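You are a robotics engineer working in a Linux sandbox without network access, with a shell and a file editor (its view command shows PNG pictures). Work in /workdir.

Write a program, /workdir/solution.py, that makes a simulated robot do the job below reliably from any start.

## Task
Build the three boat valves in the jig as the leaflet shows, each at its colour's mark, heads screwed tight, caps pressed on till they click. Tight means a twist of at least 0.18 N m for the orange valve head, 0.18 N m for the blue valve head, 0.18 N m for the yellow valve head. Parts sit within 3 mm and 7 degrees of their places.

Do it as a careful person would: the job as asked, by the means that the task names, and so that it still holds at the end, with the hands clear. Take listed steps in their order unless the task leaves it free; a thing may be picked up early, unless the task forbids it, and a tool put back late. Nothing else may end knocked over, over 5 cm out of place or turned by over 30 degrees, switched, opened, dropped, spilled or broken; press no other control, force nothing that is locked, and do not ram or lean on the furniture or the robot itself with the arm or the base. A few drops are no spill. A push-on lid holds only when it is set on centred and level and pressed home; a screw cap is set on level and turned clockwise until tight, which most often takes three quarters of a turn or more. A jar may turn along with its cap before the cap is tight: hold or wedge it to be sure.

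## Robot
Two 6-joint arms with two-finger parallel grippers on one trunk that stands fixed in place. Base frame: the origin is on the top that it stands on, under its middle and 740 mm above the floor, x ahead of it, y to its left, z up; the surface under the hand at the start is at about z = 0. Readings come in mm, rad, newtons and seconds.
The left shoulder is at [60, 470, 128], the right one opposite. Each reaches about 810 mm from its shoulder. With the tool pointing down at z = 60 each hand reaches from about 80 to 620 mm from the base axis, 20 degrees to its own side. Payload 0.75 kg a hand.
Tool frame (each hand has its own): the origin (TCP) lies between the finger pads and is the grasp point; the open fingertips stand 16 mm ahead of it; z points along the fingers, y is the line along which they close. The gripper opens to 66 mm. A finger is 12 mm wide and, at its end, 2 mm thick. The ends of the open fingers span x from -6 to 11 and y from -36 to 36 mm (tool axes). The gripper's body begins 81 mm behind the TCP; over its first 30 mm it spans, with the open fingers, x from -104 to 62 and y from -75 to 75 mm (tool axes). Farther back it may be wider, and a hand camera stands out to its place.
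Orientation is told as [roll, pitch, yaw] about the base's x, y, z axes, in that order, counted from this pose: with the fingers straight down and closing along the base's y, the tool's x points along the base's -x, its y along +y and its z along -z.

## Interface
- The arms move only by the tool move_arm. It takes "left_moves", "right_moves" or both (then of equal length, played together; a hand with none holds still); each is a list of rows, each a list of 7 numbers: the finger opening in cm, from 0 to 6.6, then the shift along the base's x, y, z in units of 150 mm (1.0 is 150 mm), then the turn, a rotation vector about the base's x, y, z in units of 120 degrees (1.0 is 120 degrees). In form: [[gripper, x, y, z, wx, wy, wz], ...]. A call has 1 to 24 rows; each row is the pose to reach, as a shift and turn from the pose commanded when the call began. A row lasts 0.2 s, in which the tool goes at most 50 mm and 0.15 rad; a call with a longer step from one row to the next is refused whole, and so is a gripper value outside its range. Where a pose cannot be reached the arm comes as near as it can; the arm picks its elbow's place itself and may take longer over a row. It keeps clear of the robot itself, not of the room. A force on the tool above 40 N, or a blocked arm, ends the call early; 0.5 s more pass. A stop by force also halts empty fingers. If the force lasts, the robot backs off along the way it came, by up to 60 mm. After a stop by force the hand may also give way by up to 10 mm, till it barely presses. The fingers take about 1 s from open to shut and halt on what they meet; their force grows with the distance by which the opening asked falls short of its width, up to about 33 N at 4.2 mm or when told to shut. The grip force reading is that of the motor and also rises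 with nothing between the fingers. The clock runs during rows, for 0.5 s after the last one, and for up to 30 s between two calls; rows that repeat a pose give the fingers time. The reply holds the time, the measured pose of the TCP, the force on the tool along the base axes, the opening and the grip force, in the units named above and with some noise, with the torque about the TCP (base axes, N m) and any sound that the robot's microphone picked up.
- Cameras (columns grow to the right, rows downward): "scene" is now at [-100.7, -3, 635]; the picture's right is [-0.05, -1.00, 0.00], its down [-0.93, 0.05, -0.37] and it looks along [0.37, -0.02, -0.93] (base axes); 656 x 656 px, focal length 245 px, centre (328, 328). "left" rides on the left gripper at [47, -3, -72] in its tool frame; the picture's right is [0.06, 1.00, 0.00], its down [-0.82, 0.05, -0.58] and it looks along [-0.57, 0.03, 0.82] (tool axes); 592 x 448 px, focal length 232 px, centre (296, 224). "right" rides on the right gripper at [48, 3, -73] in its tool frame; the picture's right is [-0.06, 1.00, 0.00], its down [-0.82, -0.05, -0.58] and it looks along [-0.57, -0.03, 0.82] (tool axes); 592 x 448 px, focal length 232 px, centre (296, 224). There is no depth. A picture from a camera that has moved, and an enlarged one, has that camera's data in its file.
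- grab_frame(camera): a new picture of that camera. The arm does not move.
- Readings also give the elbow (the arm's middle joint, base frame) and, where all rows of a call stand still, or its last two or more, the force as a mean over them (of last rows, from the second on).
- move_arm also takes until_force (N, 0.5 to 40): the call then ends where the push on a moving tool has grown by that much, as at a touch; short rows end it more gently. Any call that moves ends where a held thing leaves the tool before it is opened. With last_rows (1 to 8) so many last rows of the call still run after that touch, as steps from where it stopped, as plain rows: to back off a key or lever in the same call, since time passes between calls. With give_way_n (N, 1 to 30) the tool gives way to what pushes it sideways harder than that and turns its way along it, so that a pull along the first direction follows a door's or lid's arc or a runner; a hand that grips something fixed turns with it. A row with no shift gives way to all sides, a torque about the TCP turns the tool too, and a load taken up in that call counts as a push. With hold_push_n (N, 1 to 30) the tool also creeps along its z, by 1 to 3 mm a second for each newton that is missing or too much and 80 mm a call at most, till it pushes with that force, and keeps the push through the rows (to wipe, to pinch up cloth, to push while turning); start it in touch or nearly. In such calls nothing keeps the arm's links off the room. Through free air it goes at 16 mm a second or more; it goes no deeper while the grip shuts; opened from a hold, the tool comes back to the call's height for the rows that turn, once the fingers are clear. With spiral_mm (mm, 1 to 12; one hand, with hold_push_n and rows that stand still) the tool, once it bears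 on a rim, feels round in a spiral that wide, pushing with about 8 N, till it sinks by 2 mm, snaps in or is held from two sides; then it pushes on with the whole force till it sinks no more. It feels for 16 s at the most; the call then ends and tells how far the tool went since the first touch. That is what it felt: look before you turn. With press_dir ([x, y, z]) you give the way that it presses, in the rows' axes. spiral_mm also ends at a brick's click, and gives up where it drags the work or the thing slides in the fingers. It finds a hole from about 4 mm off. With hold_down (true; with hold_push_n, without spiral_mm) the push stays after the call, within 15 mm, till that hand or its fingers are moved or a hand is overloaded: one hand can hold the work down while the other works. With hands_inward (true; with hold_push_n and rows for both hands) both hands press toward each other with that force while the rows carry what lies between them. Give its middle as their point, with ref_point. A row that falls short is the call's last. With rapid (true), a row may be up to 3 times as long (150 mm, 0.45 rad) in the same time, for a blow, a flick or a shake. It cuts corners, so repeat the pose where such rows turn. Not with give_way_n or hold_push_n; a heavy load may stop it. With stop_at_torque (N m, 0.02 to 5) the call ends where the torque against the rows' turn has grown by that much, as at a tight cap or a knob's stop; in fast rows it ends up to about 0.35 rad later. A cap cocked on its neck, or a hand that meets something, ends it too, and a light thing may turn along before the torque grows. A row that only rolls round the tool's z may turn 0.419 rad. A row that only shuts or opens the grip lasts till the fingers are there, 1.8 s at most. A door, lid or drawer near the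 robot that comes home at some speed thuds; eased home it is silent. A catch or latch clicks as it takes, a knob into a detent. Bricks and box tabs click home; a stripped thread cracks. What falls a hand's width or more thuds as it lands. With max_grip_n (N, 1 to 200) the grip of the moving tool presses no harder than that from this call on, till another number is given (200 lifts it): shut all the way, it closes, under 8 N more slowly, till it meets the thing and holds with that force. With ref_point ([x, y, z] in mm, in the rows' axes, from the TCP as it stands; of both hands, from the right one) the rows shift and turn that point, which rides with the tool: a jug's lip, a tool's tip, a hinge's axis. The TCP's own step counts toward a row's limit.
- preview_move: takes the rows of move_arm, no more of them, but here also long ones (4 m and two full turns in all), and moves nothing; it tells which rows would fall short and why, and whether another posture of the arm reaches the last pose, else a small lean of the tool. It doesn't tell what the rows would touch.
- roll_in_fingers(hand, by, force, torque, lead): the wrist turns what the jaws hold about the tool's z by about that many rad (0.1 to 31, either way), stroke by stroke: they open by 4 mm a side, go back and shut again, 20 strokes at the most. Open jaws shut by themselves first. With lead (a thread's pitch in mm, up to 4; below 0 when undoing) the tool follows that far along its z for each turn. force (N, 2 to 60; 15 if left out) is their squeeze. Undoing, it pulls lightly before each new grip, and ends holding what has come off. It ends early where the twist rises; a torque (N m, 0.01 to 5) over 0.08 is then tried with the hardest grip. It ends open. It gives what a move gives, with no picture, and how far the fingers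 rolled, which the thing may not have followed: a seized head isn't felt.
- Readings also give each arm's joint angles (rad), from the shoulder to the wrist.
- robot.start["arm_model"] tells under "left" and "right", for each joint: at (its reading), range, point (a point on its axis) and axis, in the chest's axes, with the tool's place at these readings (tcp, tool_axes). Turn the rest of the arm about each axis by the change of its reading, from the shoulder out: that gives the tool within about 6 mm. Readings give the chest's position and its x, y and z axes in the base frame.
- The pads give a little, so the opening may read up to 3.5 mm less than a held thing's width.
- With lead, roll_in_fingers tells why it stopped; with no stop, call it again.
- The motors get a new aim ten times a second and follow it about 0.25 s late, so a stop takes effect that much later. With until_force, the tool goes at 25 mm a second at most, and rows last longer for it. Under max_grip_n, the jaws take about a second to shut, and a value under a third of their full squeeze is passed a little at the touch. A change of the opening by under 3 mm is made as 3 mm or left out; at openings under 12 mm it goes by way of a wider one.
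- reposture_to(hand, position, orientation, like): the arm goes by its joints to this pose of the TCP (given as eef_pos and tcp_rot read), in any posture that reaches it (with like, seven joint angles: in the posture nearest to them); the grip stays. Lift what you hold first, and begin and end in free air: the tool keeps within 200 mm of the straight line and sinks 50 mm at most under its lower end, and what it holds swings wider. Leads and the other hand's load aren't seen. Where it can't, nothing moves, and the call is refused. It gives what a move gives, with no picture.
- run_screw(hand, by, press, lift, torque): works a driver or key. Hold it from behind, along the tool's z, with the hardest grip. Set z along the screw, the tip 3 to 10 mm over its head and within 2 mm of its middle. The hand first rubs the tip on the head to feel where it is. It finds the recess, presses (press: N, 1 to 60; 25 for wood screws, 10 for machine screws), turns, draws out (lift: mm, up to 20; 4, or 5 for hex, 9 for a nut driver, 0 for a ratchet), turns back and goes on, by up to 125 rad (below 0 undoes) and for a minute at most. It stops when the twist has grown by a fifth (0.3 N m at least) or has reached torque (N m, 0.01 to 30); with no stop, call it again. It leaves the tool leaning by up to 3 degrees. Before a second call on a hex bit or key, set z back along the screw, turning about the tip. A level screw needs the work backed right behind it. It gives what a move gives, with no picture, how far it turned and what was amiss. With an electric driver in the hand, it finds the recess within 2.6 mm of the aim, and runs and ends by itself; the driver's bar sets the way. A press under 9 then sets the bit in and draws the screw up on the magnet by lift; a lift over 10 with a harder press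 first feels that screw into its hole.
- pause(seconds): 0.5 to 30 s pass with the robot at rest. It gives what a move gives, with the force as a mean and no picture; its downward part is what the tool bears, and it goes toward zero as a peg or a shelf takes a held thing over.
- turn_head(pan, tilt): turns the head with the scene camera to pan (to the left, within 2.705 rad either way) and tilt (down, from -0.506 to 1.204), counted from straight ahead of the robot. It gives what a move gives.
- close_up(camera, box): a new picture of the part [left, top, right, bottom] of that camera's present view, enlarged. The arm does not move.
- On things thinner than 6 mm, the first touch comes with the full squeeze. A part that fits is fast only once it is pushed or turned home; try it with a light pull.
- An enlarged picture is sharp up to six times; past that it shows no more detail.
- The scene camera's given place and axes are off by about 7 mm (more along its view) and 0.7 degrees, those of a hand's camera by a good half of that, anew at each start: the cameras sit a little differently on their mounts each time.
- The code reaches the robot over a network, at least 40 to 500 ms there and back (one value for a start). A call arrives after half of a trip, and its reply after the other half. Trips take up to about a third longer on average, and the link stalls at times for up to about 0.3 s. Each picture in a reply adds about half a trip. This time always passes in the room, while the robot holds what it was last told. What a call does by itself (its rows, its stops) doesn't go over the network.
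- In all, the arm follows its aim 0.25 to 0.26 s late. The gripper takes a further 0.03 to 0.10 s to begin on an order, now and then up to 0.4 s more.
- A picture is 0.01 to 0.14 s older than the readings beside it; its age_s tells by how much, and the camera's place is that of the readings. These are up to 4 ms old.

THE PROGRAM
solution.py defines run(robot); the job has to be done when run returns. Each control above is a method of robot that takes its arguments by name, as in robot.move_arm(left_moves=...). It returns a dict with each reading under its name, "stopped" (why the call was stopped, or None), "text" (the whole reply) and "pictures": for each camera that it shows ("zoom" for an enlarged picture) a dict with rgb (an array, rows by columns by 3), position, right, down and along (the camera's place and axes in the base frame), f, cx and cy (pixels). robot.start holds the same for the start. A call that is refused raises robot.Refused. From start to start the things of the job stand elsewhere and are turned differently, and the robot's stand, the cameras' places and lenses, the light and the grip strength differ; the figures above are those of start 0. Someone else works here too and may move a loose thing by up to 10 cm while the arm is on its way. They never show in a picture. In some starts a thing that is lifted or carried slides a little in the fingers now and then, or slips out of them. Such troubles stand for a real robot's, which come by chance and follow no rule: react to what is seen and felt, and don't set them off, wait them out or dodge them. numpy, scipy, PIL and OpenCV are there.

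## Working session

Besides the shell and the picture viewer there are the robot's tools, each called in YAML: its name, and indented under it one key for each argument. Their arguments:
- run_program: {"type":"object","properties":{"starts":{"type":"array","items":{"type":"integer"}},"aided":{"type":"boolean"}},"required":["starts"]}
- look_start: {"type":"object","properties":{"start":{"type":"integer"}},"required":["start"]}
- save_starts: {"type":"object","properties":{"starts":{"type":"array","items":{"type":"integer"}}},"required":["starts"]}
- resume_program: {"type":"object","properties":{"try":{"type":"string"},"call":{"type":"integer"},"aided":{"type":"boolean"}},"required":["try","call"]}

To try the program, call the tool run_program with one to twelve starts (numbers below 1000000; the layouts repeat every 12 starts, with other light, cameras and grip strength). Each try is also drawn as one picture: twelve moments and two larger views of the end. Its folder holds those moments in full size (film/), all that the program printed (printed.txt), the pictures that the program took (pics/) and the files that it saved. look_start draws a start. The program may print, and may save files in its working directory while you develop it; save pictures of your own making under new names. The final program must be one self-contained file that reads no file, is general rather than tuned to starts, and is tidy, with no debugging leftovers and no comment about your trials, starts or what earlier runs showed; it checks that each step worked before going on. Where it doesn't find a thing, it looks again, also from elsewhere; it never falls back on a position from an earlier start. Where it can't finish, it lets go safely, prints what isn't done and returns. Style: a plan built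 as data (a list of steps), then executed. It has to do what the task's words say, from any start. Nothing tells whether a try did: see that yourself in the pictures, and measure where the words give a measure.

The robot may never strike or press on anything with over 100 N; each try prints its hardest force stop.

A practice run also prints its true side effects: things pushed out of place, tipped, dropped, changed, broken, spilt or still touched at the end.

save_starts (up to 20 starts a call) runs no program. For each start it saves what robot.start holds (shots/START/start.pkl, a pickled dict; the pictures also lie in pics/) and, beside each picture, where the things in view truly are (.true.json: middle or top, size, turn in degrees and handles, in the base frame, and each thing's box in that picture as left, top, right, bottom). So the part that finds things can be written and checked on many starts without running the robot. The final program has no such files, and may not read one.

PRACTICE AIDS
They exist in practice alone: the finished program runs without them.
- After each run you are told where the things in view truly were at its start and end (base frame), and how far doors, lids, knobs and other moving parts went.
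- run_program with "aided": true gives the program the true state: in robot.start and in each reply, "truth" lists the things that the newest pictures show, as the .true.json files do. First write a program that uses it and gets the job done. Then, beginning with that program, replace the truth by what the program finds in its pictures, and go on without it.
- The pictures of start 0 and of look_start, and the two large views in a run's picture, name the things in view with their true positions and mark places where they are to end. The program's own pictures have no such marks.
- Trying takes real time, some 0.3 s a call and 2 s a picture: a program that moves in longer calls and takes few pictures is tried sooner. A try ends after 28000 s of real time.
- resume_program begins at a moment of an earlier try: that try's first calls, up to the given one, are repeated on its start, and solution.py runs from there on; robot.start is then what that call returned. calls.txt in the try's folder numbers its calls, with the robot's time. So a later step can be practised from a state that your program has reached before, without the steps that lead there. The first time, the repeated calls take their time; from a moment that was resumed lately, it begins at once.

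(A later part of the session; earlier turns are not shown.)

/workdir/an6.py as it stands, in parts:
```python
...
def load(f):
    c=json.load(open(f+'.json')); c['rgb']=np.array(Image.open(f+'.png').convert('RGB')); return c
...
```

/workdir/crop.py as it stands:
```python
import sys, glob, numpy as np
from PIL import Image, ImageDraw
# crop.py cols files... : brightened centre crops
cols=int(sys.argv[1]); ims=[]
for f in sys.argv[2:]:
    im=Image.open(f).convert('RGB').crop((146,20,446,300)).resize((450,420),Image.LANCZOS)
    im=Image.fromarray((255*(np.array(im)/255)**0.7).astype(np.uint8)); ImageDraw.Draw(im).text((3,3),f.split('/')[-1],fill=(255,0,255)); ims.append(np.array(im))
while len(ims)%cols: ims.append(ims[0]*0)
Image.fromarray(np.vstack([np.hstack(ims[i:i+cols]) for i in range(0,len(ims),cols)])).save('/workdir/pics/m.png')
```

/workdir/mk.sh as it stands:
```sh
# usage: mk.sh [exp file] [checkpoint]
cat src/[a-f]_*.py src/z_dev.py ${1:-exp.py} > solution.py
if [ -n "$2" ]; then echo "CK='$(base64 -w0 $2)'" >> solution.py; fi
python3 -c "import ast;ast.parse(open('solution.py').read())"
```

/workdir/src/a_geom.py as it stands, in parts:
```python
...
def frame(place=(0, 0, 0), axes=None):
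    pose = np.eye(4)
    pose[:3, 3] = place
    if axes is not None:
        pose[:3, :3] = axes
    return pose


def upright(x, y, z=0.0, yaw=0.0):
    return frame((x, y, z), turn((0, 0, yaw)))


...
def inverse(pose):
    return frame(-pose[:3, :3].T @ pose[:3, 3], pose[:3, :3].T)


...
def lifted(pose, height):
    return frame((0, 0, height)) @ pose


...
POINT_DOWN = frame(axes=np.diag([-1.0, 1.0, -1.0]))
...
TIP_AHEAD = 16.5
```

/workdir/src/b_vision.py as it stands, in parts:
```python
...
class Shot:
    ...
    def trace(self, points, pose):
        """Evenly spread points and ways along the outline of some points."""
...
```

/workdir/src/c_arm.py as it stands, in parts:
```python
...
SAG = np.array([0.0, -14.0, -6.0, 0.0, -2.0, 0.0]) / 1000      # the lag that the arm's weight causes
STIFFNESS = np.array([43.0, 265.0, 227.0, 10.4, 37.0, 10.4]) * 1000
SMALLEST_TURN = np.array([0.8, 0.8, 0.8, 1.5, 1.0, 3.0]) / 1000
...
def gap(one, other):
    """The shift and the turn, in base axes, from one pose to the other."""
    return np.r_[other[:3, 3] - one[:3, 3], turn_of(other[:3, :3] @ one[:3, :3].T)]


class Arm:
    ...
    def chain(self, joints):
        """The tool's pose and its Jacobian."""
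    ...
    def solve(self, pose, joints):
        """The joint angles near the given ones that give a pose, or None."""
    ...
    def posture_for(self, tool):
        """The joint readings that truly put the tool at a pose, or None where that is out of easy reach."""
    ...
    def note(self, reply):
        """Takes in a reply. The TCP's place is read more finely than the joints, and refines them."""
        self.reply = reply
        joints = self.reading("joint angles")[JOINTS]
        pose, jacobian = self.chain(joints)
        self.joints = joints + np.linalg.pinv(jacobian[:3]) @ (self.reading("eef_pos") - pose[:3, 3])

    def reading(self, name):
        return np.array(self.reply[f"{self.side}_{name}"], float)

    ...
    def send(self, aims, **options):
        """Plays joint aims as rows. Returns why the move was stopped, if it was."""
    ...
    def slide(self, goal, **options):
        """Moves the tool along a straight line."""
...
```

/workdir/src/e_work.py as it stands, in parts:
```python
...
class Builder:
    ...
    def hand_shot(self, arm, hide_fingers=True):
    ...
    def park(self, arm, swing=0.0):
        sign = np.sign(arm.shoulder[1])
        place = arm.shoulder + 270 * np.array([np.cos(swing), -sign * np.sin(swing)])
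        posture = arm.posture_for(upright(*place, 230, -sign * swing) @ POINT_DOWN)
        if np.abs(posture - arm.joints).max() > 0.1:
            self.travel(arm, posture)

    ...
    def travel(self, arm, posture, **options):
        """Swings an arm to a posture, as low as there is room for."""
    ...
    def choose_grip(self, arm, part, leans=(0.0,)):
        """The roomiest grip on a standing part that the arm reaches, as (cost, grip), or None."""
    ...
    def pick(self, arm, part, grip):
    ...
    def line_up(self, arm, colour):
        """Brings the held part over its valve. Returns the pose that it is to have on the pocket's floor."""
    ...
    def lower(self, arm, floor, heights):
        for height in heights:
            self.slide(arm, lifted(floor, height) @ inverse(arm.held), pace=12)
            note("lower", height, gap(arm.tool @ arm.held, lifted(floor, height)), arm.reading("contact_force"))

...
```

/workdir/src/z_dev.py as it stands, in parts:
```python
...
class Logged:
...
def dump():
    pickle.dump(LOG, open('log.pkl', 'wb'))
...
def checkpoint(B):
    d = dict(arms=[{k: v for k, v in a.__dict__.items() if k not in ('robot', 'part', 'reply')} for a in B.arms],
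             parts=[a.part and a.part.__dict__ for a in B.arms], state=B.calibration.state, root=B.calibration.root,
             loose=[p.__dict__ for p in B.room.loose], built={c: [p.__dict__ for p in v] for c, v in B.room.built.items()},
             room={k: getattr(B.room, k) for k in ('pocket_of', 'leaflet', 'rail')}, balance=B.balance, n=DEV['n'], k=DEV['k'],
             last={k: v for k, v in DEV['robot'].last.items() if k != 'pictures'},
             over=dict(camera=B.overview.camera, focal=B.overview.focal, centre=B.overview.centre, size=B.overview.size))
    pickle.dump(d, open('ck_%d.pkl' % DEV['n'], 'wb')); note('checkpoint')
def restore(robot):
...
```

View /workdir/pics/m.png

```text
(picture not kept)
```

View /workdir/runs/003_start1/pics/003_zoom.png

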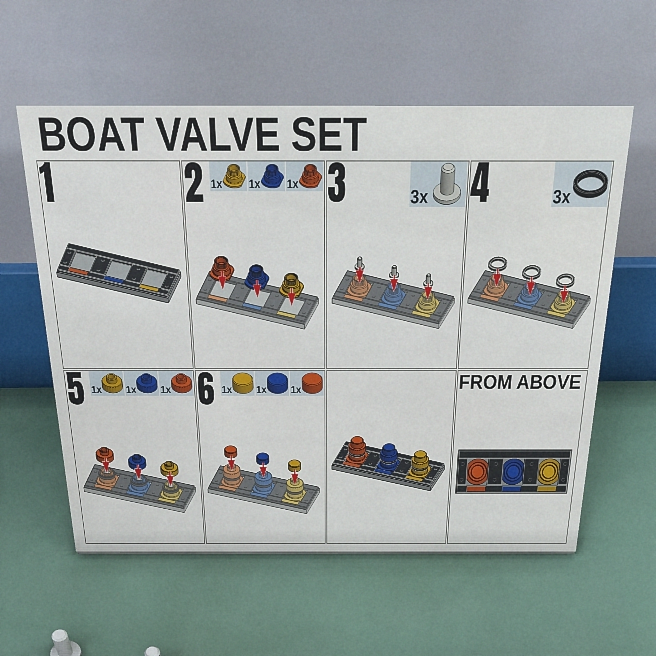

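```bash
cd /workdir && cat runs/011_start1/printed.txt; sed -n '/^def run/,$p' runs/011_start1/solution.py | cut -c1-220; cat runs/010_start1/printed.txt; sed -n '/^def run/,$p' runs/010_start1/solution.py | cut -c1-220
```

```text
[84] #28 black seal sup 0.97 n 108 [255.44 363.21  -0.18] yaw -0.0 tilt 2.3 TRUE [265.0, 361.0, 4.0] yaw -143.0 tilt 0 err [-9.4   2.18 -0.18]
[86] #29 black seal sup 0.93 n 108 [255.76 362.66  -0.56] yaw -0.0 tilt 2.0 TRUE [265.0, 361.0, 4.0] yaw -143.0 tilt 0 err [-9.1   1.63 -0.56]
[88] at grip [-0.71 -0.17  0.69  0.04  0.28 -0.11]
[89] gripped 5.3 12.0
[91] #30 held black seal sup 0.87 n 95 [257.46 361.3   51.47] yaw -0.0 tilt 0.1 TRUE [267.0, 359.0, 56.0] yaw -144.0 tilt 0 err [-9.55  2.3  -0.53]
[91] held change [-0.65 -0.44 -0.37  0.04  0.27 -0.  ] 5.3
[94] #31 held black seal sup 0.82 n 95 [268.67   2.96  60.28] yaw -28.6 tilt 0.4 TRUE [270.0, 1.0, 64.0] yaw -173.0 tilt 0 err [-1.31  1.93  0.28]
[94] held change [-0.09  0.08  0.07  0.05  0.31  0.  ]
[94] #32 jig sup 0.98 n 172 [267.91   1.75   0.53] yaw 1.1 tilt 0.1 
[94] jig off [ 0.23 -0.64  0.02 -0.09  0.04 -0.01]
[94] checkpoint
[95] lower 40 [-0.75 -0.5  -1.24  0.07 -0.07 -0.  ] [ 0.7 -0.5  2.8]
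[96] lower 36 [-0.87 -0.2   0.67  0.11 -0.05 -0.  ] [-0.4 -0.7  2.1]
[97] lower 32 [0.07 0.27 0.03 0.11 0.14 0.24] [ 0.4 -1.9  4.4]
[98] lower 29 [ 0.14  0.61 -2.55  0.19  0.17  0.26] [ 0.4 -0.7  7.8]
[99] #33 held black seal sup 0.82 n 96 [267.92   0.8   45.51] yaw -29.0 tilt 0.2 TRUE [270.0, -1.0, 49.0] yaw -173.0 tilt 2 err [-2.09  1.8   0.51]
[100] 12.4
[103] #34 placed black seal sup 0.61 n 96 [269.33   0.99  38.  ] yaw -28.9 tilt 8.0 TRUE [271.0, 0.0, 49.0] yaw -173.0 tilt 2 err [-1.19  0.69 -7.04]
[104] checkpoint
[106] #35 blue head sup 0.88 n 122 [ 114.1  -258.35   -2.29] yaw -0.0 tilt 0.4 TRUE [112.0, -260.0, 14.0] yaw 113.0 tilt 0 err [ 2.11  1.75 -2.29]
[108] #36 blue head sup 0.90 n 156 [ 114.6  -258.21   -1.54] yaw 0.0 tilt 0.7 TRUE [112.0, -260.0, 14.0] yaw 113.0 tilt 0 err [ 2.62  1.96 -1.54]
[110] at grip [-0.06 -0.51  0.06 -0.12 -0.04  0.  ]
[111] gripped 47.8 23.6
[113] #37 held blue head sup 0.87 n 181 [ 117.26 -257.15   49.49] yaw -0.2 tilt 0.3 TRUE [115.0, -259.0, 64.0] yaw 112.0 tilt 0 err [ 2.2   1.79 -0.51]
[113] held change [ 0.4   0.87 -1.06 -0.05  0.09  0.  ] 47.8
[113] checkpoint
[116] #38 held blue head sup 0.87 n 181 [269.31   1.45  70.53] yaw -13.8 tilt 1.0 TRUE [269.0, -1.0, 85.0] yaw 98.0 tilt 0 err [ 0.46  2.65 -0.48]
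[116] held change [-0.07 -0.15  0.   -0.43  0.18 -0.  ]
[116] #39 jig sup 0.99 n 200 [270.06   2.78   0.46] yaw 1.2 tilt 0.1 
[116] jig off [ 1.1   0.32 -0.1   0.08 -0.04 -0.04]
[116] checkpoint
def run(robot):
    robot = Logged(robot); B = restore(robot); L, R = B.arms; arm = L
    try:
        part = min((p for p in B.room.loose if p.kind == 'seal'), key=lambda p: np.linalg.norm(p.pose[:2, 3] - L.shoulder))
        B.pick(L, part, B.choose_grip(L, part)[1])
        floor = B.line_up(arm, 'blue'); checkpoint(B)
        B.lower(arm, floor, (40, 36, 32, 29))
        shot = B.hand_shot(arm); B.measure_held(arm, shot)
        arm.opening = 12; arm.part = None; arm.send([arm.aim] * 3); note(arm.width)
        shot = B.hand_shot(arm)
        B.slide(arm, lifted(arm.tool, 30), rests=2)
        part.pose = lifted(floor, 18); B.room.built['blue'].append(part)
        shot = B.hand_shot(arm); fit = shot.fit(part.pieces, part.pose, [4, 4, 6, 0.1, 0.1, 1e-3]); trace('placed black seal', shot, fit, part.pieces)
        B.park(L); checkpoint(B)
        part = [p for p in B.room.loose if str(p) == 'blue head'][0]
        B.pick(R, part, B.choose_grip(R, part)[1]); checkpoint(B)
        floor = B.line_up(R, 'blue'); checkpoint(B)
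    except Exception: traceback.print_exc(file=__import__('sys').stdout)
    dump()
CK='gASVOVIAAAAAAAB9lCiMBGFybXOUXZQofZQojARzaWRllIwEbGVmdJSMBHplcm+UjBZudW1weS5fY29yZS5tdWx0aWFycmF5lIwMX3JlY29uc3RydWN0lJOUjAVudW1weZSMB25kYXJyYXmUk5RLAIWUQwFilIeUUpQoSwFLBoWUaAqMBWR0eXBllJOUjAJmOJSJiIeUUpQoSwOMATyUTk5O
[84] #28 black seal sup 0.99 n 108 [255.03 363.53  -0.24] yaw -0.0 tilt 2.5 TRUE [265.0, 361.0, 4.0] yaw -143.0 tilt 0 err [-9.81  2.46 -0.25]
open 55.9
[89] asked 48 47.8 0.0
[90] lifted 47.8 0.0
[{'name': 'black seal', 'centre': [360.0, 285.0, 4.0], 'size': [47.0, 47.0, 8.0], 'yaw': 55.0, 'tilt': 0, 'foot_top_z': [0.0, 8.0]}, {'name': 'black seal', 'centre': [375.0, 47.0, 4.0], 'size': [47.0, 47.0, 8.0], 'yaw': -4.0, 'tilt': 0, 'foot_top_z': [0.0, 8.0]}, {'name': 'black seal', 'centre': [265.0, 361.0, 4.0], 'size': [47.0, 47.0, 8.0], 'yaw': -143.0, 'tilt': 0, 'foot_top_z': [0.0, 8.0]}]
open 55.9
[95] asked 47 46.9 0.3
[96] lifted 46.9 0.6
[{'name': 'black seal', 'centre': [360.0, 285.0, 4.0], 'size': [47.0, 47.0, 8.0], 'yaw': 55.0, 'tilt': 0, 'foot_top_z': [0.0, 8.0]}, {'name': 'black seal', 'centre': [375.0, 47.0, 4.0], 'size': [47.0, 47.0, 8.0], 'yaw': -4.0, 'tilt': 0, 'foot_top_z': [0.0, 8.0]}, {'name': 'black seal', 'centre': [267.0, 361.0, 27.0], 'size': [47.0, 47.0, 8.0], 'yaw': -143.0, 'tilt': 1, 'foot_top_z': [22.0, 31.0]}]
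open 55.9
[101] asked 46 46.2 0.2
[102] lifted 46.2 1.0
[{'name': 'black seal', 'centre': [360.0, 285.0, 4.0], 'size': [47.0, 47.0, 8.0], 'yaw': 55.0, 'tilt': 0, 'foot_top_z': [0.0, 8.0]}, {'name': 'black seal', 'centre': [375.0, 47.0, 4.0], 'size': [47.0, 47.0, 8.0], 'yaw': -4.0, 'tilt': 0, 'foot_top_z': [0.0, 8.0]}, {'name': 'black seal', 'centre': [268.0, 358.0, 25.0], 'size': [47.0, 47.0, 8.0], 'yaw': -143.0, 'tilt': 1, 'foot_top_z': [21.0, 30.0]}]
open 56.4
[107] asked 45 44.9 0.8
[108] lifted 44.6 0.1
[{'name': 'black seal', 'centre': [360.0, 285.0, 4.0], 'size': [47.0, 47.0, 8.0], 'yaw': 55.0, 'tilt': 0, 'foot_top_z': [0.0, 8.0]}, {'name': 'black seal', 'centre': [375.0, 47.0, 4.0], 'size': [47.0, 47.0, 8.0], 'yaw': -4.0, 'tilt': 0, 'foot_top_z': [0.0, 8.0]}, {'name': 'black seal', 'centre': [269.0, 358.0, 4.0], 'size': [47.0, 47.0, 8.0], 'yaw': -144.0, 'tilt': 0, 'foot_top_z': [0.0, 8.0]}]
open 55.7
[113] asked 44 43.7 0.1
[114] lifted 43.7 0.1
[{'name': 'black seal', 'centre': [360.0, 285.0, 4.0], 'size': [47.0, 47.0, 8.0], 'yaw': 55.0, 'tilt': 0, 'foot_top_z': [0.0, 8.0]}, {'name': 'black seal', 'centre': [375.0, 47.0, 4.0], 'size': [47.0, 47.0, 8.0], 'yaw': -4.0, 'tilt': 0, 'foot_top_z': [0.0, 8.0]}, {'name': 'black seal', 'centre': [264.0, 340.0, 23.0], 'size': [47.0, 47.0, 8.0], 'yaw': 144.0, 'tilt': 90, 'foot_top_z': [-10.0, 56.0]}]
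open 55.7
[119] asked 42 41.6 0.1
[120] lifted 41.6 0.1
[{'name': 'black seal', 'centre': [360.0, 285.0, 4.0], 'size': [47.0, 47.0, 8.0], 'yaw': 55.0, 'tilt': 0, 'foot_top_z': [0.0, 8.0]}, {'name': 'black seal', 'centre': [375.0, 47.0, 4.0], 'size': [47.0, 47.0, 8.0], 'yaw': -4.0, 'tilt': 0, 'foot_top_z': [0.0, 8.0]}, {'name': 'black seal', 'centre': [264.0, 341.0, 23.0], 'size': [47.0, 47.0, 8.0], 'yaw': 142.0, 'tilt': 90, 'foot_top_z': [-10.0, 56.0]}]
def run(robot):
    robot = Logged(robot); B = restore(robot); L, R = B.arms; arm = L
    try:
        part = min((p for p in B.room.loose if p.kind == 'seal'), key=lambda p: np.linalg.norm(p.pose[:2, 3] - L.shoulder))
        grip = B.choose_grip(L, part)[1]
        tool = lambda h: lifted(frame(part.pose[:3, 3]) @ grip, h)
        arm.opening = 66
        B.travel(arm, arm.posture_for(tool(HOVER)), rests=2); B.spot(arm, part)
        for h in (14, 5, 0): B.slide(arm, tool(h))
        for w in (48, 47, 46, 45, 44, 42):
            arm.opening = 56; arm.send([arm.aim] * 2); print('open', arm.width)
            arm.opening = w; arm.send([arm.aim] * 3); note('asked', w, arm.width, arm.reading('grip_force'))
            B.slide(arm, tool(20), rests=2); note('lifted', arm.width, arm.reading('grip_force'))
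            shot = B.hand_shot(arm); print([t for t in robot.truth if 'seal' in t['name']][:3])
            for h in (5, 0): B.slide(arm, tool(h))
    except Exception: traceback.print_exc(file=__import__('sys').stdout)
    dump()
CK='gASVOVIAAAAAAAB9lCiMBGFybXOUXZQofZQojARzaWRllIwEbGVmdJSMBHplcm+UjBZudW1weS5fY29yZS5tdWx0aWFycmF5lIwMX3JlY29uc3RydWN0lJOUjAVudW1weZSMB25kYXJyYXmUk5RLAIWUQwFilIeUUpQoSwFLBoWUaAqMBWR0eXBllJOUjAJmOJSJiIeUUpQoSwOMATyUTk5O
```

```bash
cd /workdir && python3 - <<'E'
s=open('src/c_arm.py').read()
s=s.replace("STIFFNESS = np.array([43.0, 265.0, 227.0, 10.4, 37.0, 10.4]) * 1000","STIFFNESS = np.array([300.0, 345.0, 355.0, 76.0, 76.0, 76.0]) * 1000")
s+='''
    def press(self, goal, most, step=1.5):
        """Goes straight down to a pose, pushing with up to most newtons. The aim leads the joints by
        as much as the push bends them, so the tool does not drift. Yields the height left and the push."""
        lag, push, moving = self.aim - self.joints, 0.0, 1.0
        left = self.tool[2, 3] - goal[2, 3]
        while left > 0.3 and push < most:
            jacobian = self.chain(self.joints + self.offsets)[1]
            bend = -jacobian[2] / STIFFNESS
            give = -jacobian[2] @ bend
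            posture = self.solve(lifted(goal, left - moving * step), self.joints + self.offsets) - self.offsets
            aim = posture + lag + bend * (push + (1 - moving) * step / give)
            if self.send([aim] * 3):
                return
            sunk = left - (self.tool[2, 3] - goal[2, 3])
            left, push, moving = left - sunk, max(push + (step - sunk) / give, 0), np.clip(sunk / step, 0, 1)
            yield left, push
'''
open('src/c_arm.py','w').write(s)
E
cat > exp.py <<'E'
def tr(robot, kind, near):
    c = [t for t in robot.truth if t['name'].endswith(kind)]
    t = min(c, key=lambda t: np.linalg.norm(np.array(t['centre'][:2]) - near[:2])); return t['centre'], t['tilt'], t['yaw'], t['foot_top_z']
def run(robot):
    robot = Logged(robot); B = restore(robot); L, R = B.arms; arm = L
    try:
        seal = B.room.built['blue'][-1]; floor = lifted(seal.pose, -18)
        arm.opening = 39.5
        toward = np.arctan2(*(floor[:2, 3] - arm.shoulder)[::-1])
        grip = upright(0, 0, 0, toward + np.pi / 2) @ POINT_DOWN @ frame((-3, 0, -TIP_AHEAD))
        tool = lambda h: lifted(frame(floor[:3, 3]) @ grip, h)
        B.travel(arm, arm.posture_for(tool(80)))
        B.slide(arm, tool(56), rests=2)
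        shot = B.hand_shot(arm); base = B.room.built['blue'][0]
        fit = shot.fit(seal.pieces, lifted(floor, 32), [4, 4, 3, 0.1, 0.1, 1e-3]); trace('placed black seal', shot, fit, seal.pieces)
        print(floor[:3, 3], tr(robot, 'base', floor[:3, 3]))
        for h in (48, 43): B.slide(arm, tool(h)); note(h, gap(arm.tool, tool(0)))
        for left, push in arm.press(tool(25), 25):
            F = arm.reading('mean force') if 'left_mean force' in arm.reply else arm.reading('contact_force')
            g = gap(tool(0), arm.tool); shot = B.hand_shot(arm)
            note('%.1f %.1f' % (left, push), g, F, tr(robot, 'seal', floor[:3, 3]))
        B.slide(arm, tool(60), rests=2)
        shot = B.hand_shot(arm)
        fit = shot.fit(seal.pieces, lifted(floor, 18), [4, 4, 3, 0.1, 0.1, 1e-3]); trace('placed black seal', shot, fit, seal.pieces)
        B.park(L); checkpoint(B)
    except Exception: traceback.print_exc(file=__import__('sys').stdout)
    dump()
E
sh mk.sh exp.py runs/011_start1/ck_104.pkl; sed -n 1,3p runs/011_start1/calls.txt; grep -n . runs/011_start1/calls.txt | sed -n 100,108p
```

```text
1 2.4 s move_arm
2 5.9 s move_arm
3 7.1 s turn_head
100:100 154.0 s move_arm
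101:101 154.2 s grab_frame
102:102 155.8 s move_arm
103:103 155.9 s grab_frame
104:104 160.5 s move_arm
105:105 164.5 s move_arm
106:106 164.6 s grab_frame
107:107 166.2 s move_arm
108:108 166.4 s grab_frame
```

resume_program:
  try: "011_start1"
  call: 104
  aided: true

```text
start 1: the program ran to its end; ended at 218 s after 64 calls; force stops 0; side effects: none; picture: runs/013_start1/film.png
truly, at the start (base frame, mm): orange valve base middle [181.0, 94.0, 17.0], turned 12.0 degrees; white poppet middle [413.0, 131.0, 13.0], turned -43.0 degrees; black seal middle [360.0, 285.0, 4.0], turned 55.0 degrees; blue valve base middle [532.0, 446.0, 17.0], turned 129.0 degrees; white poppet middle [431.0, 204.0, 13.0], turned -2.0 degrees; black seal middle [375.0, 47.0, 4.0], turned -4.0 degrees; yellow valve base middle [227.0, 264.0, 17.0], turned 141.0 degrees; white poppet middle [343.0, 401.0, 13.0], turned -50.0 degrees; black seal middle [265.0, 361.0, 4.0], turned -143.0 degrees; orange valve head middle [381.0, -145.0, 14.0], turned -168.0 degrees; orange dust cap middle [251.0, -276.0, 8.0], turned 128.0 degrees; blue valve head middle [112.0, -260.0, 14.0], turned 113.0 degrees; blue dust cap middle [320.0, -331.0, 8.0], turned 118.0 degrees; yellow valve head middle [168.0, -182.0, 14.0], turned -100.0 degrees; yellow dust cap middle [159.0, -347.0, 8.0], turned -61.0 degrees; leaflet middle [630.0, -6.0, 133.0], turned -91.0 degrees
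truly, at the end (base frame, mm): orange valve base middle [181.0, 94.0, 17.0], turned 12.0 degrees; white poppet middle [413.0, 131.0, 13.0], turned -43.0 degrees; black seal middle [360.0, 285.0, 4.0], turned 55.0 degrees; blue valve base middle [269.0, 1.0, 30.0], turned 90.0 degrees; white poppet middle [431.0, 204.0, 13.0], turned -2.0 degrees; black seal middle [375.0, 47.0, 4.0], turned -4.0 degrees; yellow valve base middle [227.0, 264.0, 17.0], turned 141.0 degrees; white poppet middle [269.0, -1.0, 46.0], turned -109.0 degrees; black seal middle [270.0, 0.0, 35.0], turned -172.0 degrees; orange valve head middle [381.0, -145.0, 14.0], turned -168.0 degrees; orange dust cap middle [251.0, -276.0, 8.0], turned 128.0 degrees; blue valve head middle [112.0, -260.0, 14.0], turned 113.0 degrees; blue dust cap middle [320.0, -331.0, 8.0], turned 118.0 degrees; yellow valve head middle [168.0, -182.0, 14.0], turned -100.0 degrees; yellow dust cap middle [159.0, -347.0, 8.0], turned -61.0 degrees
 1.05 -1.84 10.28] ([271.0, -1.0, 45.0], 0, -173.0, [41.0, 49.0])
[129] 10.0 8.3 [-0.44  0.31 35.04 -0.15 -0.19 -0.15] [ 2.2  -3.3  12.48] ([270.0, -1.0, 44.0], 0, -173.0, [40.0, 48.0])
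[131] 9.7 9.5 [-0.46  0.4  34.74 -0.21 -0.07 -0.06] [ 1.31 -2.37 11.86] ([270.0, -1.0, 44.0], 0, -173.0, [40.0, 48.0])
[133] 8.3 9.6 [-0.37  0.51 33.27 -0.08 -0.02 -0.05] [-0.43  1.25 10.71] ([270.0, -1.0, 43.0], 0, -173.0, [38.0, 47.0])
[135] 8.1 10.9 [-0.47  0.51 33.08 -0.06 -0.01 -0.06] [-0.13 -0.18 11.8 ] ([270.0, 0.0, 42.0], 0, -173.0, [38.0, 46.0])
[137] 6.9 11.2 [-0.96  0.6  31.89 -0.03  0.03 -0.09] [ 0.84 -1.02 12.4 ] ([270.0, 0.0, 41.0], 0, -173.0, [37.0, 45.0])
[139] 5.1 10.9 [-0.76  0.51 30.11  0.04  0.05 -0.08] [ 0.15 -0.8  12.6 ] ([270.0, -1.0, 39.0], 0, -173.0, [35.0, 43.0])
[141] 3.7 11.0 [-0.57  0.31 28.7  -0.02  0.07 -0.04] [ 0.54 -1.32 12.67] ([270.0, -1.0, 38.0], 0, -173.0, [34.0, 42.0])
[143] 2.3 11.1 [-0.57  0.31 27.28 -0.06  0.05 -0.04] [ 1.17 -2.79 12.64] ([270.0, -1.0, 37.0], 0, -173.0, [32.0, 41.0])
[145] 1.6 11.9 [-0.76  0.21 26.57 -0.12  0.03 -0.06] [ 1.47 -2.67 12.36] ([270.0, -1.0, 36.0], 0, -173.0, [32.0, 40.0])
[147] 0.8 12.6 [-0.68  0.61 25.77 -0.11  0.03 -0.03] [ 1.44 -3.14 16.14] ([270.0, 0.0, 35.0], 0, -173.0, [31.0, 39.0])
[149] 0.8 14.1 [-0.67  0.61 25.75 -0.17  0.   -0.03] [ 1.6  -2.83 18.14] ([270.0, 0.0, 35.0], 0, -173.0, [31.0, 39.0])
[151] 0.8 15.6 [-0.76  0.62 25.75 -0.15 -0.07 -0.1 ] [ 0.52 -0.45 17.65] ([270.0, 0.0, 35.0], 0, -173.0, [31.0, 39.0])
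[153] 0.7 17.1 [-0.96  0.62 25.73 -0.22 -0.1  -0.23] [ 1.53 -2.81 19.96] ([270.0, 0.0, 35.0], 0, -173.0, [31.0, 39.0])
[155] 0.7 18.5 [-0.99  0.7  25.66 -0.22  0.1  -0.1 ] [-0.05  1.68 17.94] ([270.0, 0.0, 35.0], 0, -173.0, [31.0, 39.0])
[157] 0.6 20.0 [-0.99  0.8  25.57 -0.15  0.13 -0.1 ] [-0.43  1.87 19.99] ([270.0, 0.0, 35.0], 0, -173.0, [31.0, 39.0])
[159] 0.6 21.5 [-1.09  0.7  25.57 -0.16  0.13 -0.11] [ 1.18 -2.37 24.11] ([270.0, 0.0, 35.0], 0, -173.0, [31.0, 39.0])
[161] 0.6 23.0 [-1.1   0.79 25.57 -0.23  0.2  -0.04] [ 0.01  0.45 21.65] ([270.0, 0.0, 35.0], 0, -173.0, [31.0, 39.0])
[163] 0.5 24.4 [-1.19  0.8  25.47 -0.16  0.13 -0.12] [ 0.41 -0.6  25.08] ([270.0, 0.0, 35.0], 0, -173.0, [31.0, 39.0])
[165] 0.5 25.9 [-1.19  0.8  25.47 -0.18  0.12 -0.12] [ 1.81 -3.43 27.78] ([270.0, 0.0, 35.0], 0, -173.0, [31.0, 39.0])
[167] #36 placed black seal sup 0.66 n 132 [267.22   3.16  31.22] yaw -28.8 tilt 3.6 TRUE [270.0, 0.0, 35.0] yaw -172.0 tilt 0 err [-3.03  3.1   0.21]
[168] checkpoint
```

```bash
cd /workdir && head -12 runs/013_start1/printed.txt; cat >> src/z_dev.py <<'E'
def tr(kind, near):
    c = [t for t in DEV['robot'].truth if t['name'].endswith(kind)]
    if not c: return None
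    t = min(c, key=lambda t: np.linalg.norm(np.array(t['centre'][:2]) - near[:2])); return t['centre'], t['tilt'], t['yaw'], t['foot_top_z']
def force(arm):
    return arm.reading('mean force') if arm.side + '_mean force' in arm.reply else arm.reading('contact_force')
E
cat > exp.py <<'E'
def run(robot):
    robot = Logged(robot); B = restore(robot); L, R = B.arms; arm = R
    try:
        part = [p for p in B.room.loose if str(p) == 'blue head'][0]
        B.pick(R, part, B.choose_grip(R, part)[1])
        floor = B.line_up(R, 'blue'); print(repr(floor.tolist())); checkpoint(B)
        B.lower(arm, floor, (50, 42, 37))
        for left, push in arm.press(lifted(floor, 15) @ inverse(arm.held), 8):
            g = gap(floor, arm.tool @ arm.held); shot = B.hand_shot(arm)
            note('%.1f %.1f' % (left, push), g, force(arm), tr('head', floor[:3, 3]))
        checkpoint(B)
        r = robot.roll_in_fingers(hand='right', by=1.5, force=15, torque=0.25, lead=3)
        arm.note(r); print(r['text']); print([k for k in r if not k.startswith(('left', 'right'))])
        g = gap(floor, arm.tool @ arm.held); shot = B.hand_shot(arm); note(g, force(arm), tr('head', floor[:3, 3]))
    except Exception: traceback.print_exc(file=__import__('sys').stdout)
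    dump()
E
sh mk.sh exp.py runs/013_start1/ck_168.pkl; tail -3 runs/013_start1/calls.txt
```

```text
[107] #35 placed black seal sup 0.88 n 136 [268.19   2.8   45.73] yaw -28.8 tilt 2.8 TRUE [271.0, 0.0, 49.0] yaw -173.0 tilt 2 err [-2.62  2.85  0.72]
[267.79   1.72  13.5 ] ([270.0, 0.0, 30.0], 0, 89.0, [13.0, 47.0])
[108] 48 [ -1.11   0.01 -48.77   0.1   -0.02  -0.1 ]
[109] 43 [ -0.63   0.21 -43.05   0.18  -0.01  -0.06]
[111] 15.2 0.0 [-0.1   0.99 40.22  0.04  0.11  0.04] [ 0.58 -1.47  1.91] ([271.0, 0.0, 49.0], 2, -173.0, [44.0, 54.0])
[113] 14.7 1.0 [ 0.01  0.69 39.68 -0.1   0.05  0.04] [ 1.11 -1.24  5.32] ([271.0, -1.0, 49.0], 1, -173.0, [44.0, 53.0])
[115] 13.8 1.6 [-0.08  0.49 38.77 -0.1   0.02 -0.11] [-0.05  1.38  4.5 ] ([271.0, -1.0, 48.0], 0, -173.0, [44.0, 52.0])
[117] 13.6 2.9 [-0.18  0.59 38.58 -0.06  0.04 -0.23] [-1.25  2.68  4.44] ([271.0, -1.0, 48.0], 0, -173.0, [44.0, 52.0])
[119] 13.0 3.8 [-0.28  0.69 38.    0.01  0.07 -0.23] [-0.28  1.08  7.14] ([271.0, 0.0, 47.0], 0, -173.0, [43.0, 51.0])
[121] 11.6 3.9 [-0.08  0.5  36.57 -0.12  0.01 -0.22] [ 1.97 -3.21 10.13] ([271.0, -1.0, 46.0], 0, -173.0, [42.0, 50.0])
[123] 11.3 5.1 [-0.07  0.4  36.26 -0.14 -0.05 -0.26] [ 1.16 -2.33 10.69] ([271.0, -1.0, 46.0], 0, -173.0, [41.0, 50.0])
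[125] 11.2 6.5 [-0.15  0.31 36.15 -0.09 -0.17 -0.24] [ 0.99 -0.99  9.96] ([271.0, -1.0, 45.0], 0, -173.0, [41.0, 50.0])
166 213.3 s move_arm
167 213.5 s grab_frame
168 217.9 s move_arm
```

resume_program:
  try: "013_start1"
  call: 168
  aided: true

```text
start 1: the program ran to its end; ended at 260 s after 35 calls; force stops 0; side effects: none; picture: runs/014_start1/film.png
truly, at the start (base frame, mm): orange valve base middle [181.0, 94.0, 17.0], turned 12.0 degrees; white poppet middle [413.0, 131.0, 13.0], turned -43.0 degrees; black seal middle [360.0, 285.0, 4.0], turned 55.0 degrees; blue valve base middle [532.0, 446.0, 17.0], turned 129.0 degrees; white poppet middle [431.0, 204.0, 13.0], turned -2.0 degrees; black seal middle [375.0, 47.0, 4.0], turned -4.0 degrees; yellow valve base middle [227.0, 264.0, 17.0], turned 141.0 degrees; white poppet middle [343.0, 401.0, 13.0], turned -50.0 degrees; black seal middle [265.0, 361.0, 4.0], turned -143.0 degrees; orange valve head middle [381.0, -145.0, 14.0], turned -168.0 degrees; orange dust cap middle [251.0, -276.0, 8.0], turned 128.0 degrees; blue valve head middle [112.0, -260.0, 14.0], turned 113.0 degrees; blue dust cap middle [320.0, -331.0, 8.0], turned 118.0 degrees; yellow valve head middle [168.0, -182.0, 14.0], turned -100.0 degrees; yellow dust cap middle [159.0, -347.0, 8.0], turned -61.0 degrees; leaflet middle [630.0, -6.0, 133.0], turned -91.0 degrees
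truly, at the end (base frame, mm): orange valve base middle [181.0, 94.0, 17.0], turned 12.0 degrees; white poppet middle [413.0, 131.0, 13.0], turned -43.0 degrees; black seal middle [360.0, 285.0, 4.0], turned 55.0 degrees; blue valve base middle [271.0, 0.0, 30.0], turned 91.0 degrees; white poppet middle [431.0, 204.0, 13.0], turned -2.0 degrees; black seal middle [375.0, 47.0, 4.0], turned -4.0 degrees; yellow valve base middle [227.0, 264.0, 17.0], turned 141.0 degrees; white poppet middle [271.0, 0.0, 57.0], turned -169.0 degrees; black seal middle [271.0, 0.0, 35.0], turned -172.0 degrees; orange valve head middle [381.0, -145.0, 14.0], turned -168.0 degrees; orange dust cap middle [251.0, -276.0, 8.0], turned 128.0 degrees; blue valve head middle [271.0, 0.0, 58.0], turned 8.0 degrees; blue dust cap middle [320.0, -331.0, 8.0], turned 118.0 degrees; yellow valve head middle [168.0, -182.0, 14.0], turned -100.0 degrees; yellow dust cap middle [159.0, -347.0, 8.0], turned -61.0 degrees; leaflet middle [630.0, -6.0, 133.0], turned -91.0 degrees
695529], [-0.24060124703385172, 0.9706240466451238, 0.0, 3.535726951680283], [0.0, 0.0, 1.0, 13.569260802118894], [0.0, 0.0, 0.0, 1.0]]
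[180] checkpoint
[181] lower 50 [ 0.94 -0.13 -0.25 -0.11 -0.13  0.16] [3.5 7.3 0.4]
[182] lower 42 [ 0.17 -0.14 -1.41 -0.2   0.2   0.06] [-0.6 -0.2  0.8]
[183] lower 37 [ 0.21 -0.01 -1.62 -0.09  0.04  0.12] [0.5 2.  1. ]
[185] 21.7 0.0 [ 0.5  -0.41 36.72  0.01 -0.02 -0.21] [0.58 1.34 1.47] ([271.0, -1.0, 65.0], 1, 98.0, [51.0, 79.0])
[187] 19.6 0.0 [ 0.5   0.09 34.62  0.01 -0.02 -0.19] [0.2  0.44 1.49] ([271.0, -1.0, 62.0], 1, 98.0, [48.0, 77.0])
[189] 17.2 0.0 [ 0.84  0.52 32.22  0.09 -0.05 -0.2 ] [0.39 1.27 1.79] ([270.0, 1.0, 59.0], 1, 93.0, [45.0, 74.0])
[191] 17.0 1.2 [-0.41  1.15 31.95  0.18  0.1   0.24] [-0.25  0.39  4.54] ([270.0, 1.0, 59.0], 1, 94.0, [45.0, 73.0])
[193] 16.7 2.4 [-0.33  1.07 31.67  0.21  0.18  0.29] [-0.1   0.93  9.39] ([270.0, 0.0, 59.0], 1, 94.0, [45.0, 73.0])
[195] 16.7 3.8 [-0.34  0.96 31.66  0.19  0.19  0.28] [-1.35 -1.65  9.49] ([270.0, 0.0, 59.0], 0, 94.0, [45.0, 73.0])
[197] 16.6 5.2 [-0.23  0.76 31.56  0.18  0.18  0.27] [ 0.37  0.88 11.94] ([270.0, 0.0, 59.0], 0, 94.0, [45.0, 73.0])
[199] 16.6 6.7 [-0.13  0.77 31.57  0.2   0.2   0.25] [-0.23 -0.49 11.04] ([270.0, 0.0, 59.0], 0, 94.0, [45.0, 72.0])
[201] 16.5 8.0 [-0.14  0.77 31.47  0.19  0.2   0.25] [-0.2   0.75 12.99] ([270.0, 0.0, 59.0], 0, 94.0, [45.0, 72.0])
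[201] checkpoint
time: 259.5
left_eef_pos: [341.5, 463.8, 232.3]
left_tcp_rot: [-0.014, -0.072, 0.019]
left_contact_force: [0.1, -0.2, 0.3]
left_mean force: [0.83, 0.01, -0.11]
left_torque: [0.05, -0.02, 0.03]
left_grip_width: 39.3
left_grip_force: 0.1
left_joint angles: [0.014, -0.302, 0.0, 1.876, 0.012, 1.497, 0.031]
left_elbow: [27.0, 470.0, 431.9]
right_eef_pos: [273.9, -4.1, 54.8]
right_tcp_rot: [-0.019, -0.049, -0.451]
right_contact_force: [-0.8, -2.2, 1.2]
right_mean force: [-0.16, -0.11, 3.23]
right_torque: [0.01, -0.06, 0.02]
right_grip_width: 66.0
right_grip_force: 0.1
right_joint angles: [1.159, 0.641, 0.0, 1.196, -0.049, 1.326, 1.621]
right_elbow: [151.0, -262.0, 332.9]
chest position: [-0.1, -0.2, 128.1]
chest axes: [[1.0, 0.0, 0.0], [0.0, 1.0, 0.0], [0.0, 0.0, 1.0]]
head pan, tilt: [-0.002, 1.051]
fingers rolled: 1.501
strokes: 2
['stopped', 'text', 'time', 'chest position', 'chest axes', 'head pan, tilt', 'fingers rolled', 'strokes', 'truth', 'pictures']
[203] [ -1.35  -2.53  21.41  -0.19   0.21 -85.84] [-0.16 -0.11  3.23] ([271.0, 0.0, 58.0], 0, 8.0, [44.0, 72.0])
```

```bash
cd /workdir && cat runs/014_start1/printed.txt
```

```text
[170] #37 blue head sup 0.86 n 123 [ 114.41 -258.34   -2.33] yaw 0.0 tilt 0.3 TRUE [112.0, -260.0, 14.0] yaw 113.0 tilt 0 err [ 2.44  1.73 -2.33]
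[172] #38 blue head sup 0.88 n 156 [ 114.35 -258.1    -1.6 ] yaw 0.0 tilt 0.6 TRUE [112.0, -260.0, 14.0] yaw 113.0 tilt 0 err [ 2.4   2.04 -1.6 ]
[174] at grip [ 0.23 -0.02  0.28  0.1   0.11  0.2 ]
[175] gripped 47.8 23.6
[177] #39 held blue head sup 0.78 n 180 [ 116.04 -256.88   51.51] yaw 0.0 tilt 0.6 TRUE [113.0, -259.0, 66.0] yaw 112.0 tilt 1 err [ 3.02  1.98 -0.49]
[177] held change [ 0.39  0.57 -1.09 -0.02  0.08 -0.  ] 47.8
[180] #40 held blue head sup 0.85 n 180 [268.9    1.39  68.27] yaw -13.9 tilt 1.0 TRUE [269.0, -1.0, 83.0] yaw 98.0 tilt 0 err [ 0.05  2.58 -0.73]
[180] held change [-0.1  -0.13 -0.02 -0.39  0.26 -0.  ]
[180] #41 jig sup 0.99 n 207 [270.03   2.96   0.71] yaw 1.2 tilt 0.1 
[180] jig off [ 1.09  0.44  0.02  0.07 -0.03 -0.03]
[[0.9706240466451238, 0.24060124703385175, 0.0, 268.5936289695529], [-0.24060124703385172, 0.9706240466451238, 0.0, 3.535726951680283], [0.0, 0.0, 1.0, 13.569260802118894], [0.0, 0.0, 0.0, 1.0]]
[180] checkpoint
[181] lower 50 [ 0.94 -0.13 -0.25 -0.11 -0.13  0.16] [3.5 7.3 0.4]
[182] lower 42 [ 0.17 -0.14 -1.41 -0.2   0.2   0.06] [-0.6 -0.2  0.8]
[183] lower 37 [ 0.21 -0.01 -1.62 -0.09  0.04  0.12] [0.5 2.  1. ]
[185] 21.7 0.0 [ 0.5  -0.41 36.72  0.01 -0.02 -0.21] [0.58 1.34 1.47] ([271.0, -1.0, 65.0], 1, 98.0, [51.0, 79.0])
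[187] 19.6 0.0 [ 0.5   0.09 34.62  0.01 -0.02 -0.19] [0.2  0.44 1.49] ([271.0, -1.0, 62.0], 1, 98.0, [48.0, 77.0])
[189] 17.2 0.0 [ 0.84  0.52 32.22  0.09 -0.05 -0.2 ] [0.39 1.27 1.79] ([270.0, 1.0, 59.0], 1, 93.0, [45.0, 74.0])
[191] 17.0 1.2 [-0.41  1.15 31.95  0.18  0.1   0.24] [-0.25  0.39  4.54] ([270.0, 1.0, 59.0], 1, 94.0, [45.0, 73.0])
[193] 16.7 2.4 [-0.33  1.07 31.67  0.21  0.18  0.29] [-0.1   0.93  9.39] ([270.0, 0.0, 59.0], 1, 94.0, [45.0, 73.0])
[195] 16.7 3.8 [-0.34  0.96 31.66  0.19  0.19  0.28] [-1.35 -1.65  9.49] ([270.0, 0.0, 59.0], 0, 94.0, [45.0, 73.0])
[197] 16.6 5.2 [-0.23  0.76 31.56  0.18  0.18  0.27] [ 0.37  0.88 11.94] ([270.0, 0.0, 59.0], 0, 94.0, [45.0, 73.0])
[199] 16.6 6.7 [-0.13  0.77 31.57  0.2   0.2   0.25] [-0.23 -0.49 11.04] ([270.0, 0.0, 59.0], 0, 94.0, [45.0, 72.0])
[201] 16.5 8.0 [-0.14  0.77 31.47  0.19  0.2   0.25] [-0.2   0.75 12.99] ([270.0, 0.0, 59.0], 0, 94.0, [45.0, 72.0])
[201] checkpoint
time: 259.5
left_eef_pos: [341.5, 463.8, 232.3]
left_tcp_rot: [-0.014, -0.072, 0.019]
left_contact_force: [0.1, -0.2, 0.3]
left_mean force: [0.83, 0.01, -0.11]
left_torque: [0.05, -0.02, 0.03]
left_grip_width: 39.3
left_grip_force: 0.1
left_joint angles: [0.014, -0.302, 0.0, 1.876, 0.012, 1.497, 0.031]
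left_elbow: [27.0, 470.0, 431.9]
right_eef_pos: [273.9, -4.1, 54.8]
right_tcp_rot: [-0.019, -0.049, -0.451]
right_contact_force: [-0.8, -2.2, 1.2]
right_mean force: [-0.16, -0.11, 3.23]
right_torque: [0.01, -0.06, 0.02]
right_grip_width: 66.0
right_grip_force: 0.1
right_joint angles: [1.159, 0.641, 0.0, 1.196, -0.049, 1.326, 1.621]
right_elbow: [151.0, -262.0, 332.9]
chest position: [-0.1, -0.2, 128.1]
chest axes: [[1.0, 0.0, 0.0], [0.0, 1.0, 0.0], [0.0, 0.0, 1.0]]
head pan, tilt: [-0.002, 1.051]
fingers rolled: 1.501
strokes: 2
['stopped', 'text', 'time', 'chest position', 'chest axes', 'head pan, tilt', 'fingers rolled', 'strokes', 'truth', 'pictures']
[203] [ -1.35  -2.53  21.41  -0.19   0.21 -85.84] [-0.16 -0.11  3.23] ([271.0, 0.0, 58.0], 0, 8.0, [44.0, 72.0])
```

```bash
cd /workdir && cat > an11.py <<'E'
import pickle,sys,numpy as np
L=pickle.load(open(sys.argv[1],'rb')); x,y=float(sys.argv[2]),float(sys.argv[3])
for d in L:
    T=d['reply'].get('truth')
    if T and d['call'] in('grab_frame','close_up'):
        print(d['n'],[(t['name'].split()[-1],t['centre'],t['yaw'],t['tilt']) for t in T if np.hypot(t['centre'][0]-x,t['centre'][1]-y)<30])
E
python3 an11.py runs/014_start1/log.pkl 270 0; ls runs/014_start1/pics | grep png | tr '\n' ' '; python3 crop.py 4 $(ls runs/014_start1/pics/*right.png | tail -10 | head -4) $(ls runs/014_start1/pics/*right.png | tail -4)
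```

```text
170 [('base', [269.0, 1.0, 30.0], 90.0, 0), ('poppet', [269.0, -1.0, 46.0], -109.0, 0), ('seal', [270.0, 0.0, 35.0], -172.0, 0)]
172 [('base', [269.0, 1.0, 30.0], 90.0, 0), ('poppet', [269.0, -1.0, 46.0], -109.0, 0), ('seal', [270.0, 0.0, 35.0], -172.0, 0)]
177 [('base', [269.0, 1.0, 30.0], 90.0, 0), ('poppet', [269.0, -1.0, 46.0], -109.0, 0), ('seal', [270.0, 0.0, 35.0], -172.0, 0)]
180 [('base', [269.0, 1.0, 30.0], 90.0, 0), ('poppet', [269.0, -1.0, 46.0], -109.0, 0), ('seal', [270.0, 0.0, 35.0], -172.0, 0), ('head', [269.0, -1.0, 83.0], 98.0, 0)]
185 [('base', [269.0, 1.0, 30.0], 90.0, 0), ('poppet', [269.0, -1.0, 46.0], -109.0, 0), ('seal', [270.0, 0.0, 35.0], -172.0, 0), ('head', [271.0, -1.0, 65.0], 98.0, 1)]
187 [('base', [269.0, 1.0, 30.0], 90.0, 0), ('poppet', [269.0, -1.0, 46.0], -109.0, 0), ('seal', [270.0, 0.0, 35.0], -172.0, 0), ('head', [271.0, -1.0, 62.0], 98.0, 1)]
189 [('base', [270.0, 0.0, 31.0], 91.0, 1), ('poppet', [270.0, 0.0, 58.0], -167.0, 16), ('seal', [270.0, 0.0, 36.0], -171.0, 1), ('head', [270.0, 1.0, 59.0], 93.0, 1)]
191 [('base', [270.0, 0.0, 30.0], 92.0, 1), ('poppet', [271.0, 0.0, 57.0], -166.0, 16), ('seal', [270.0, 0.0, 35.0], -171.0, 1), ('head', [270.0, 1.0, 59.0], 94.0, 1)]
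193 [('base', [270.0, 0.0, 30.0], 92.0, 0), ('poppet', [271.0, 0.0, 57.0], -167.0, 15), ('seal', [270.0, 0.0, 35.0], -171.0, 1), ('head', [270.0, 0.0, 59.0], 94.0, 1)]
195 [('base', [270.0, 0.0, 30.0], 92.0, 0), ('poppet', [271.0, 0.0, 57.0], -167.0, 15), ('seal', [270.0, 0.0, 35.0], -171.0, 0), ('head', [270.0, 0.0, 59.0], 94.0, 0)]
197 [('base', [270.0, 0.0, 30.0], 92.0, 0), ('poppet', [271.0, 0.0, 57.0], -167.0, 15), ('seal', [270.0, 0.0, 35.0], -171.0, 0), ('head', [270.0, 0.0, 59.0], 94.0, 0)]
199 [('base', [270.0, 0.0, 30.0], 92.0, 0), ('poppet', [271.0, 0.0, 57.0], -167.0, 15), ('seal', [270.0, 0.0, 35.0], -171.0, 0), ('head', [270.0, 0.0, 59.0], 94.0, 0)]
201 [('base', [270.0, 0.0, 30.0], 92.0, 0), ('poppet', [271.0, 0.0, 57.0], -167.0, 15), ('seal', [270.0, 0.0, 35.0], -171.0, 0), ('head', [270.0, 0.0, 59.0], 94.0, 0)]
203 [('base', [271.0, 0.0, 30.0], 91.0, 0), ('poppet', [271.0, 0.0, 57.0], -169.0, 15), ('seal', [271.0, 0.0, 35.0], -172.0, 0), ('head', [271.0, 0.0, 58.0], 8.0, 0)]
203_right.png 205_right.png 211_right.png 214_right.png 219_right.png 221_right.png 224_right.png 226_right.png 228_right.png 230_right.png 232_right.png 234_right.png 236_right.png 239_right.png 
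```

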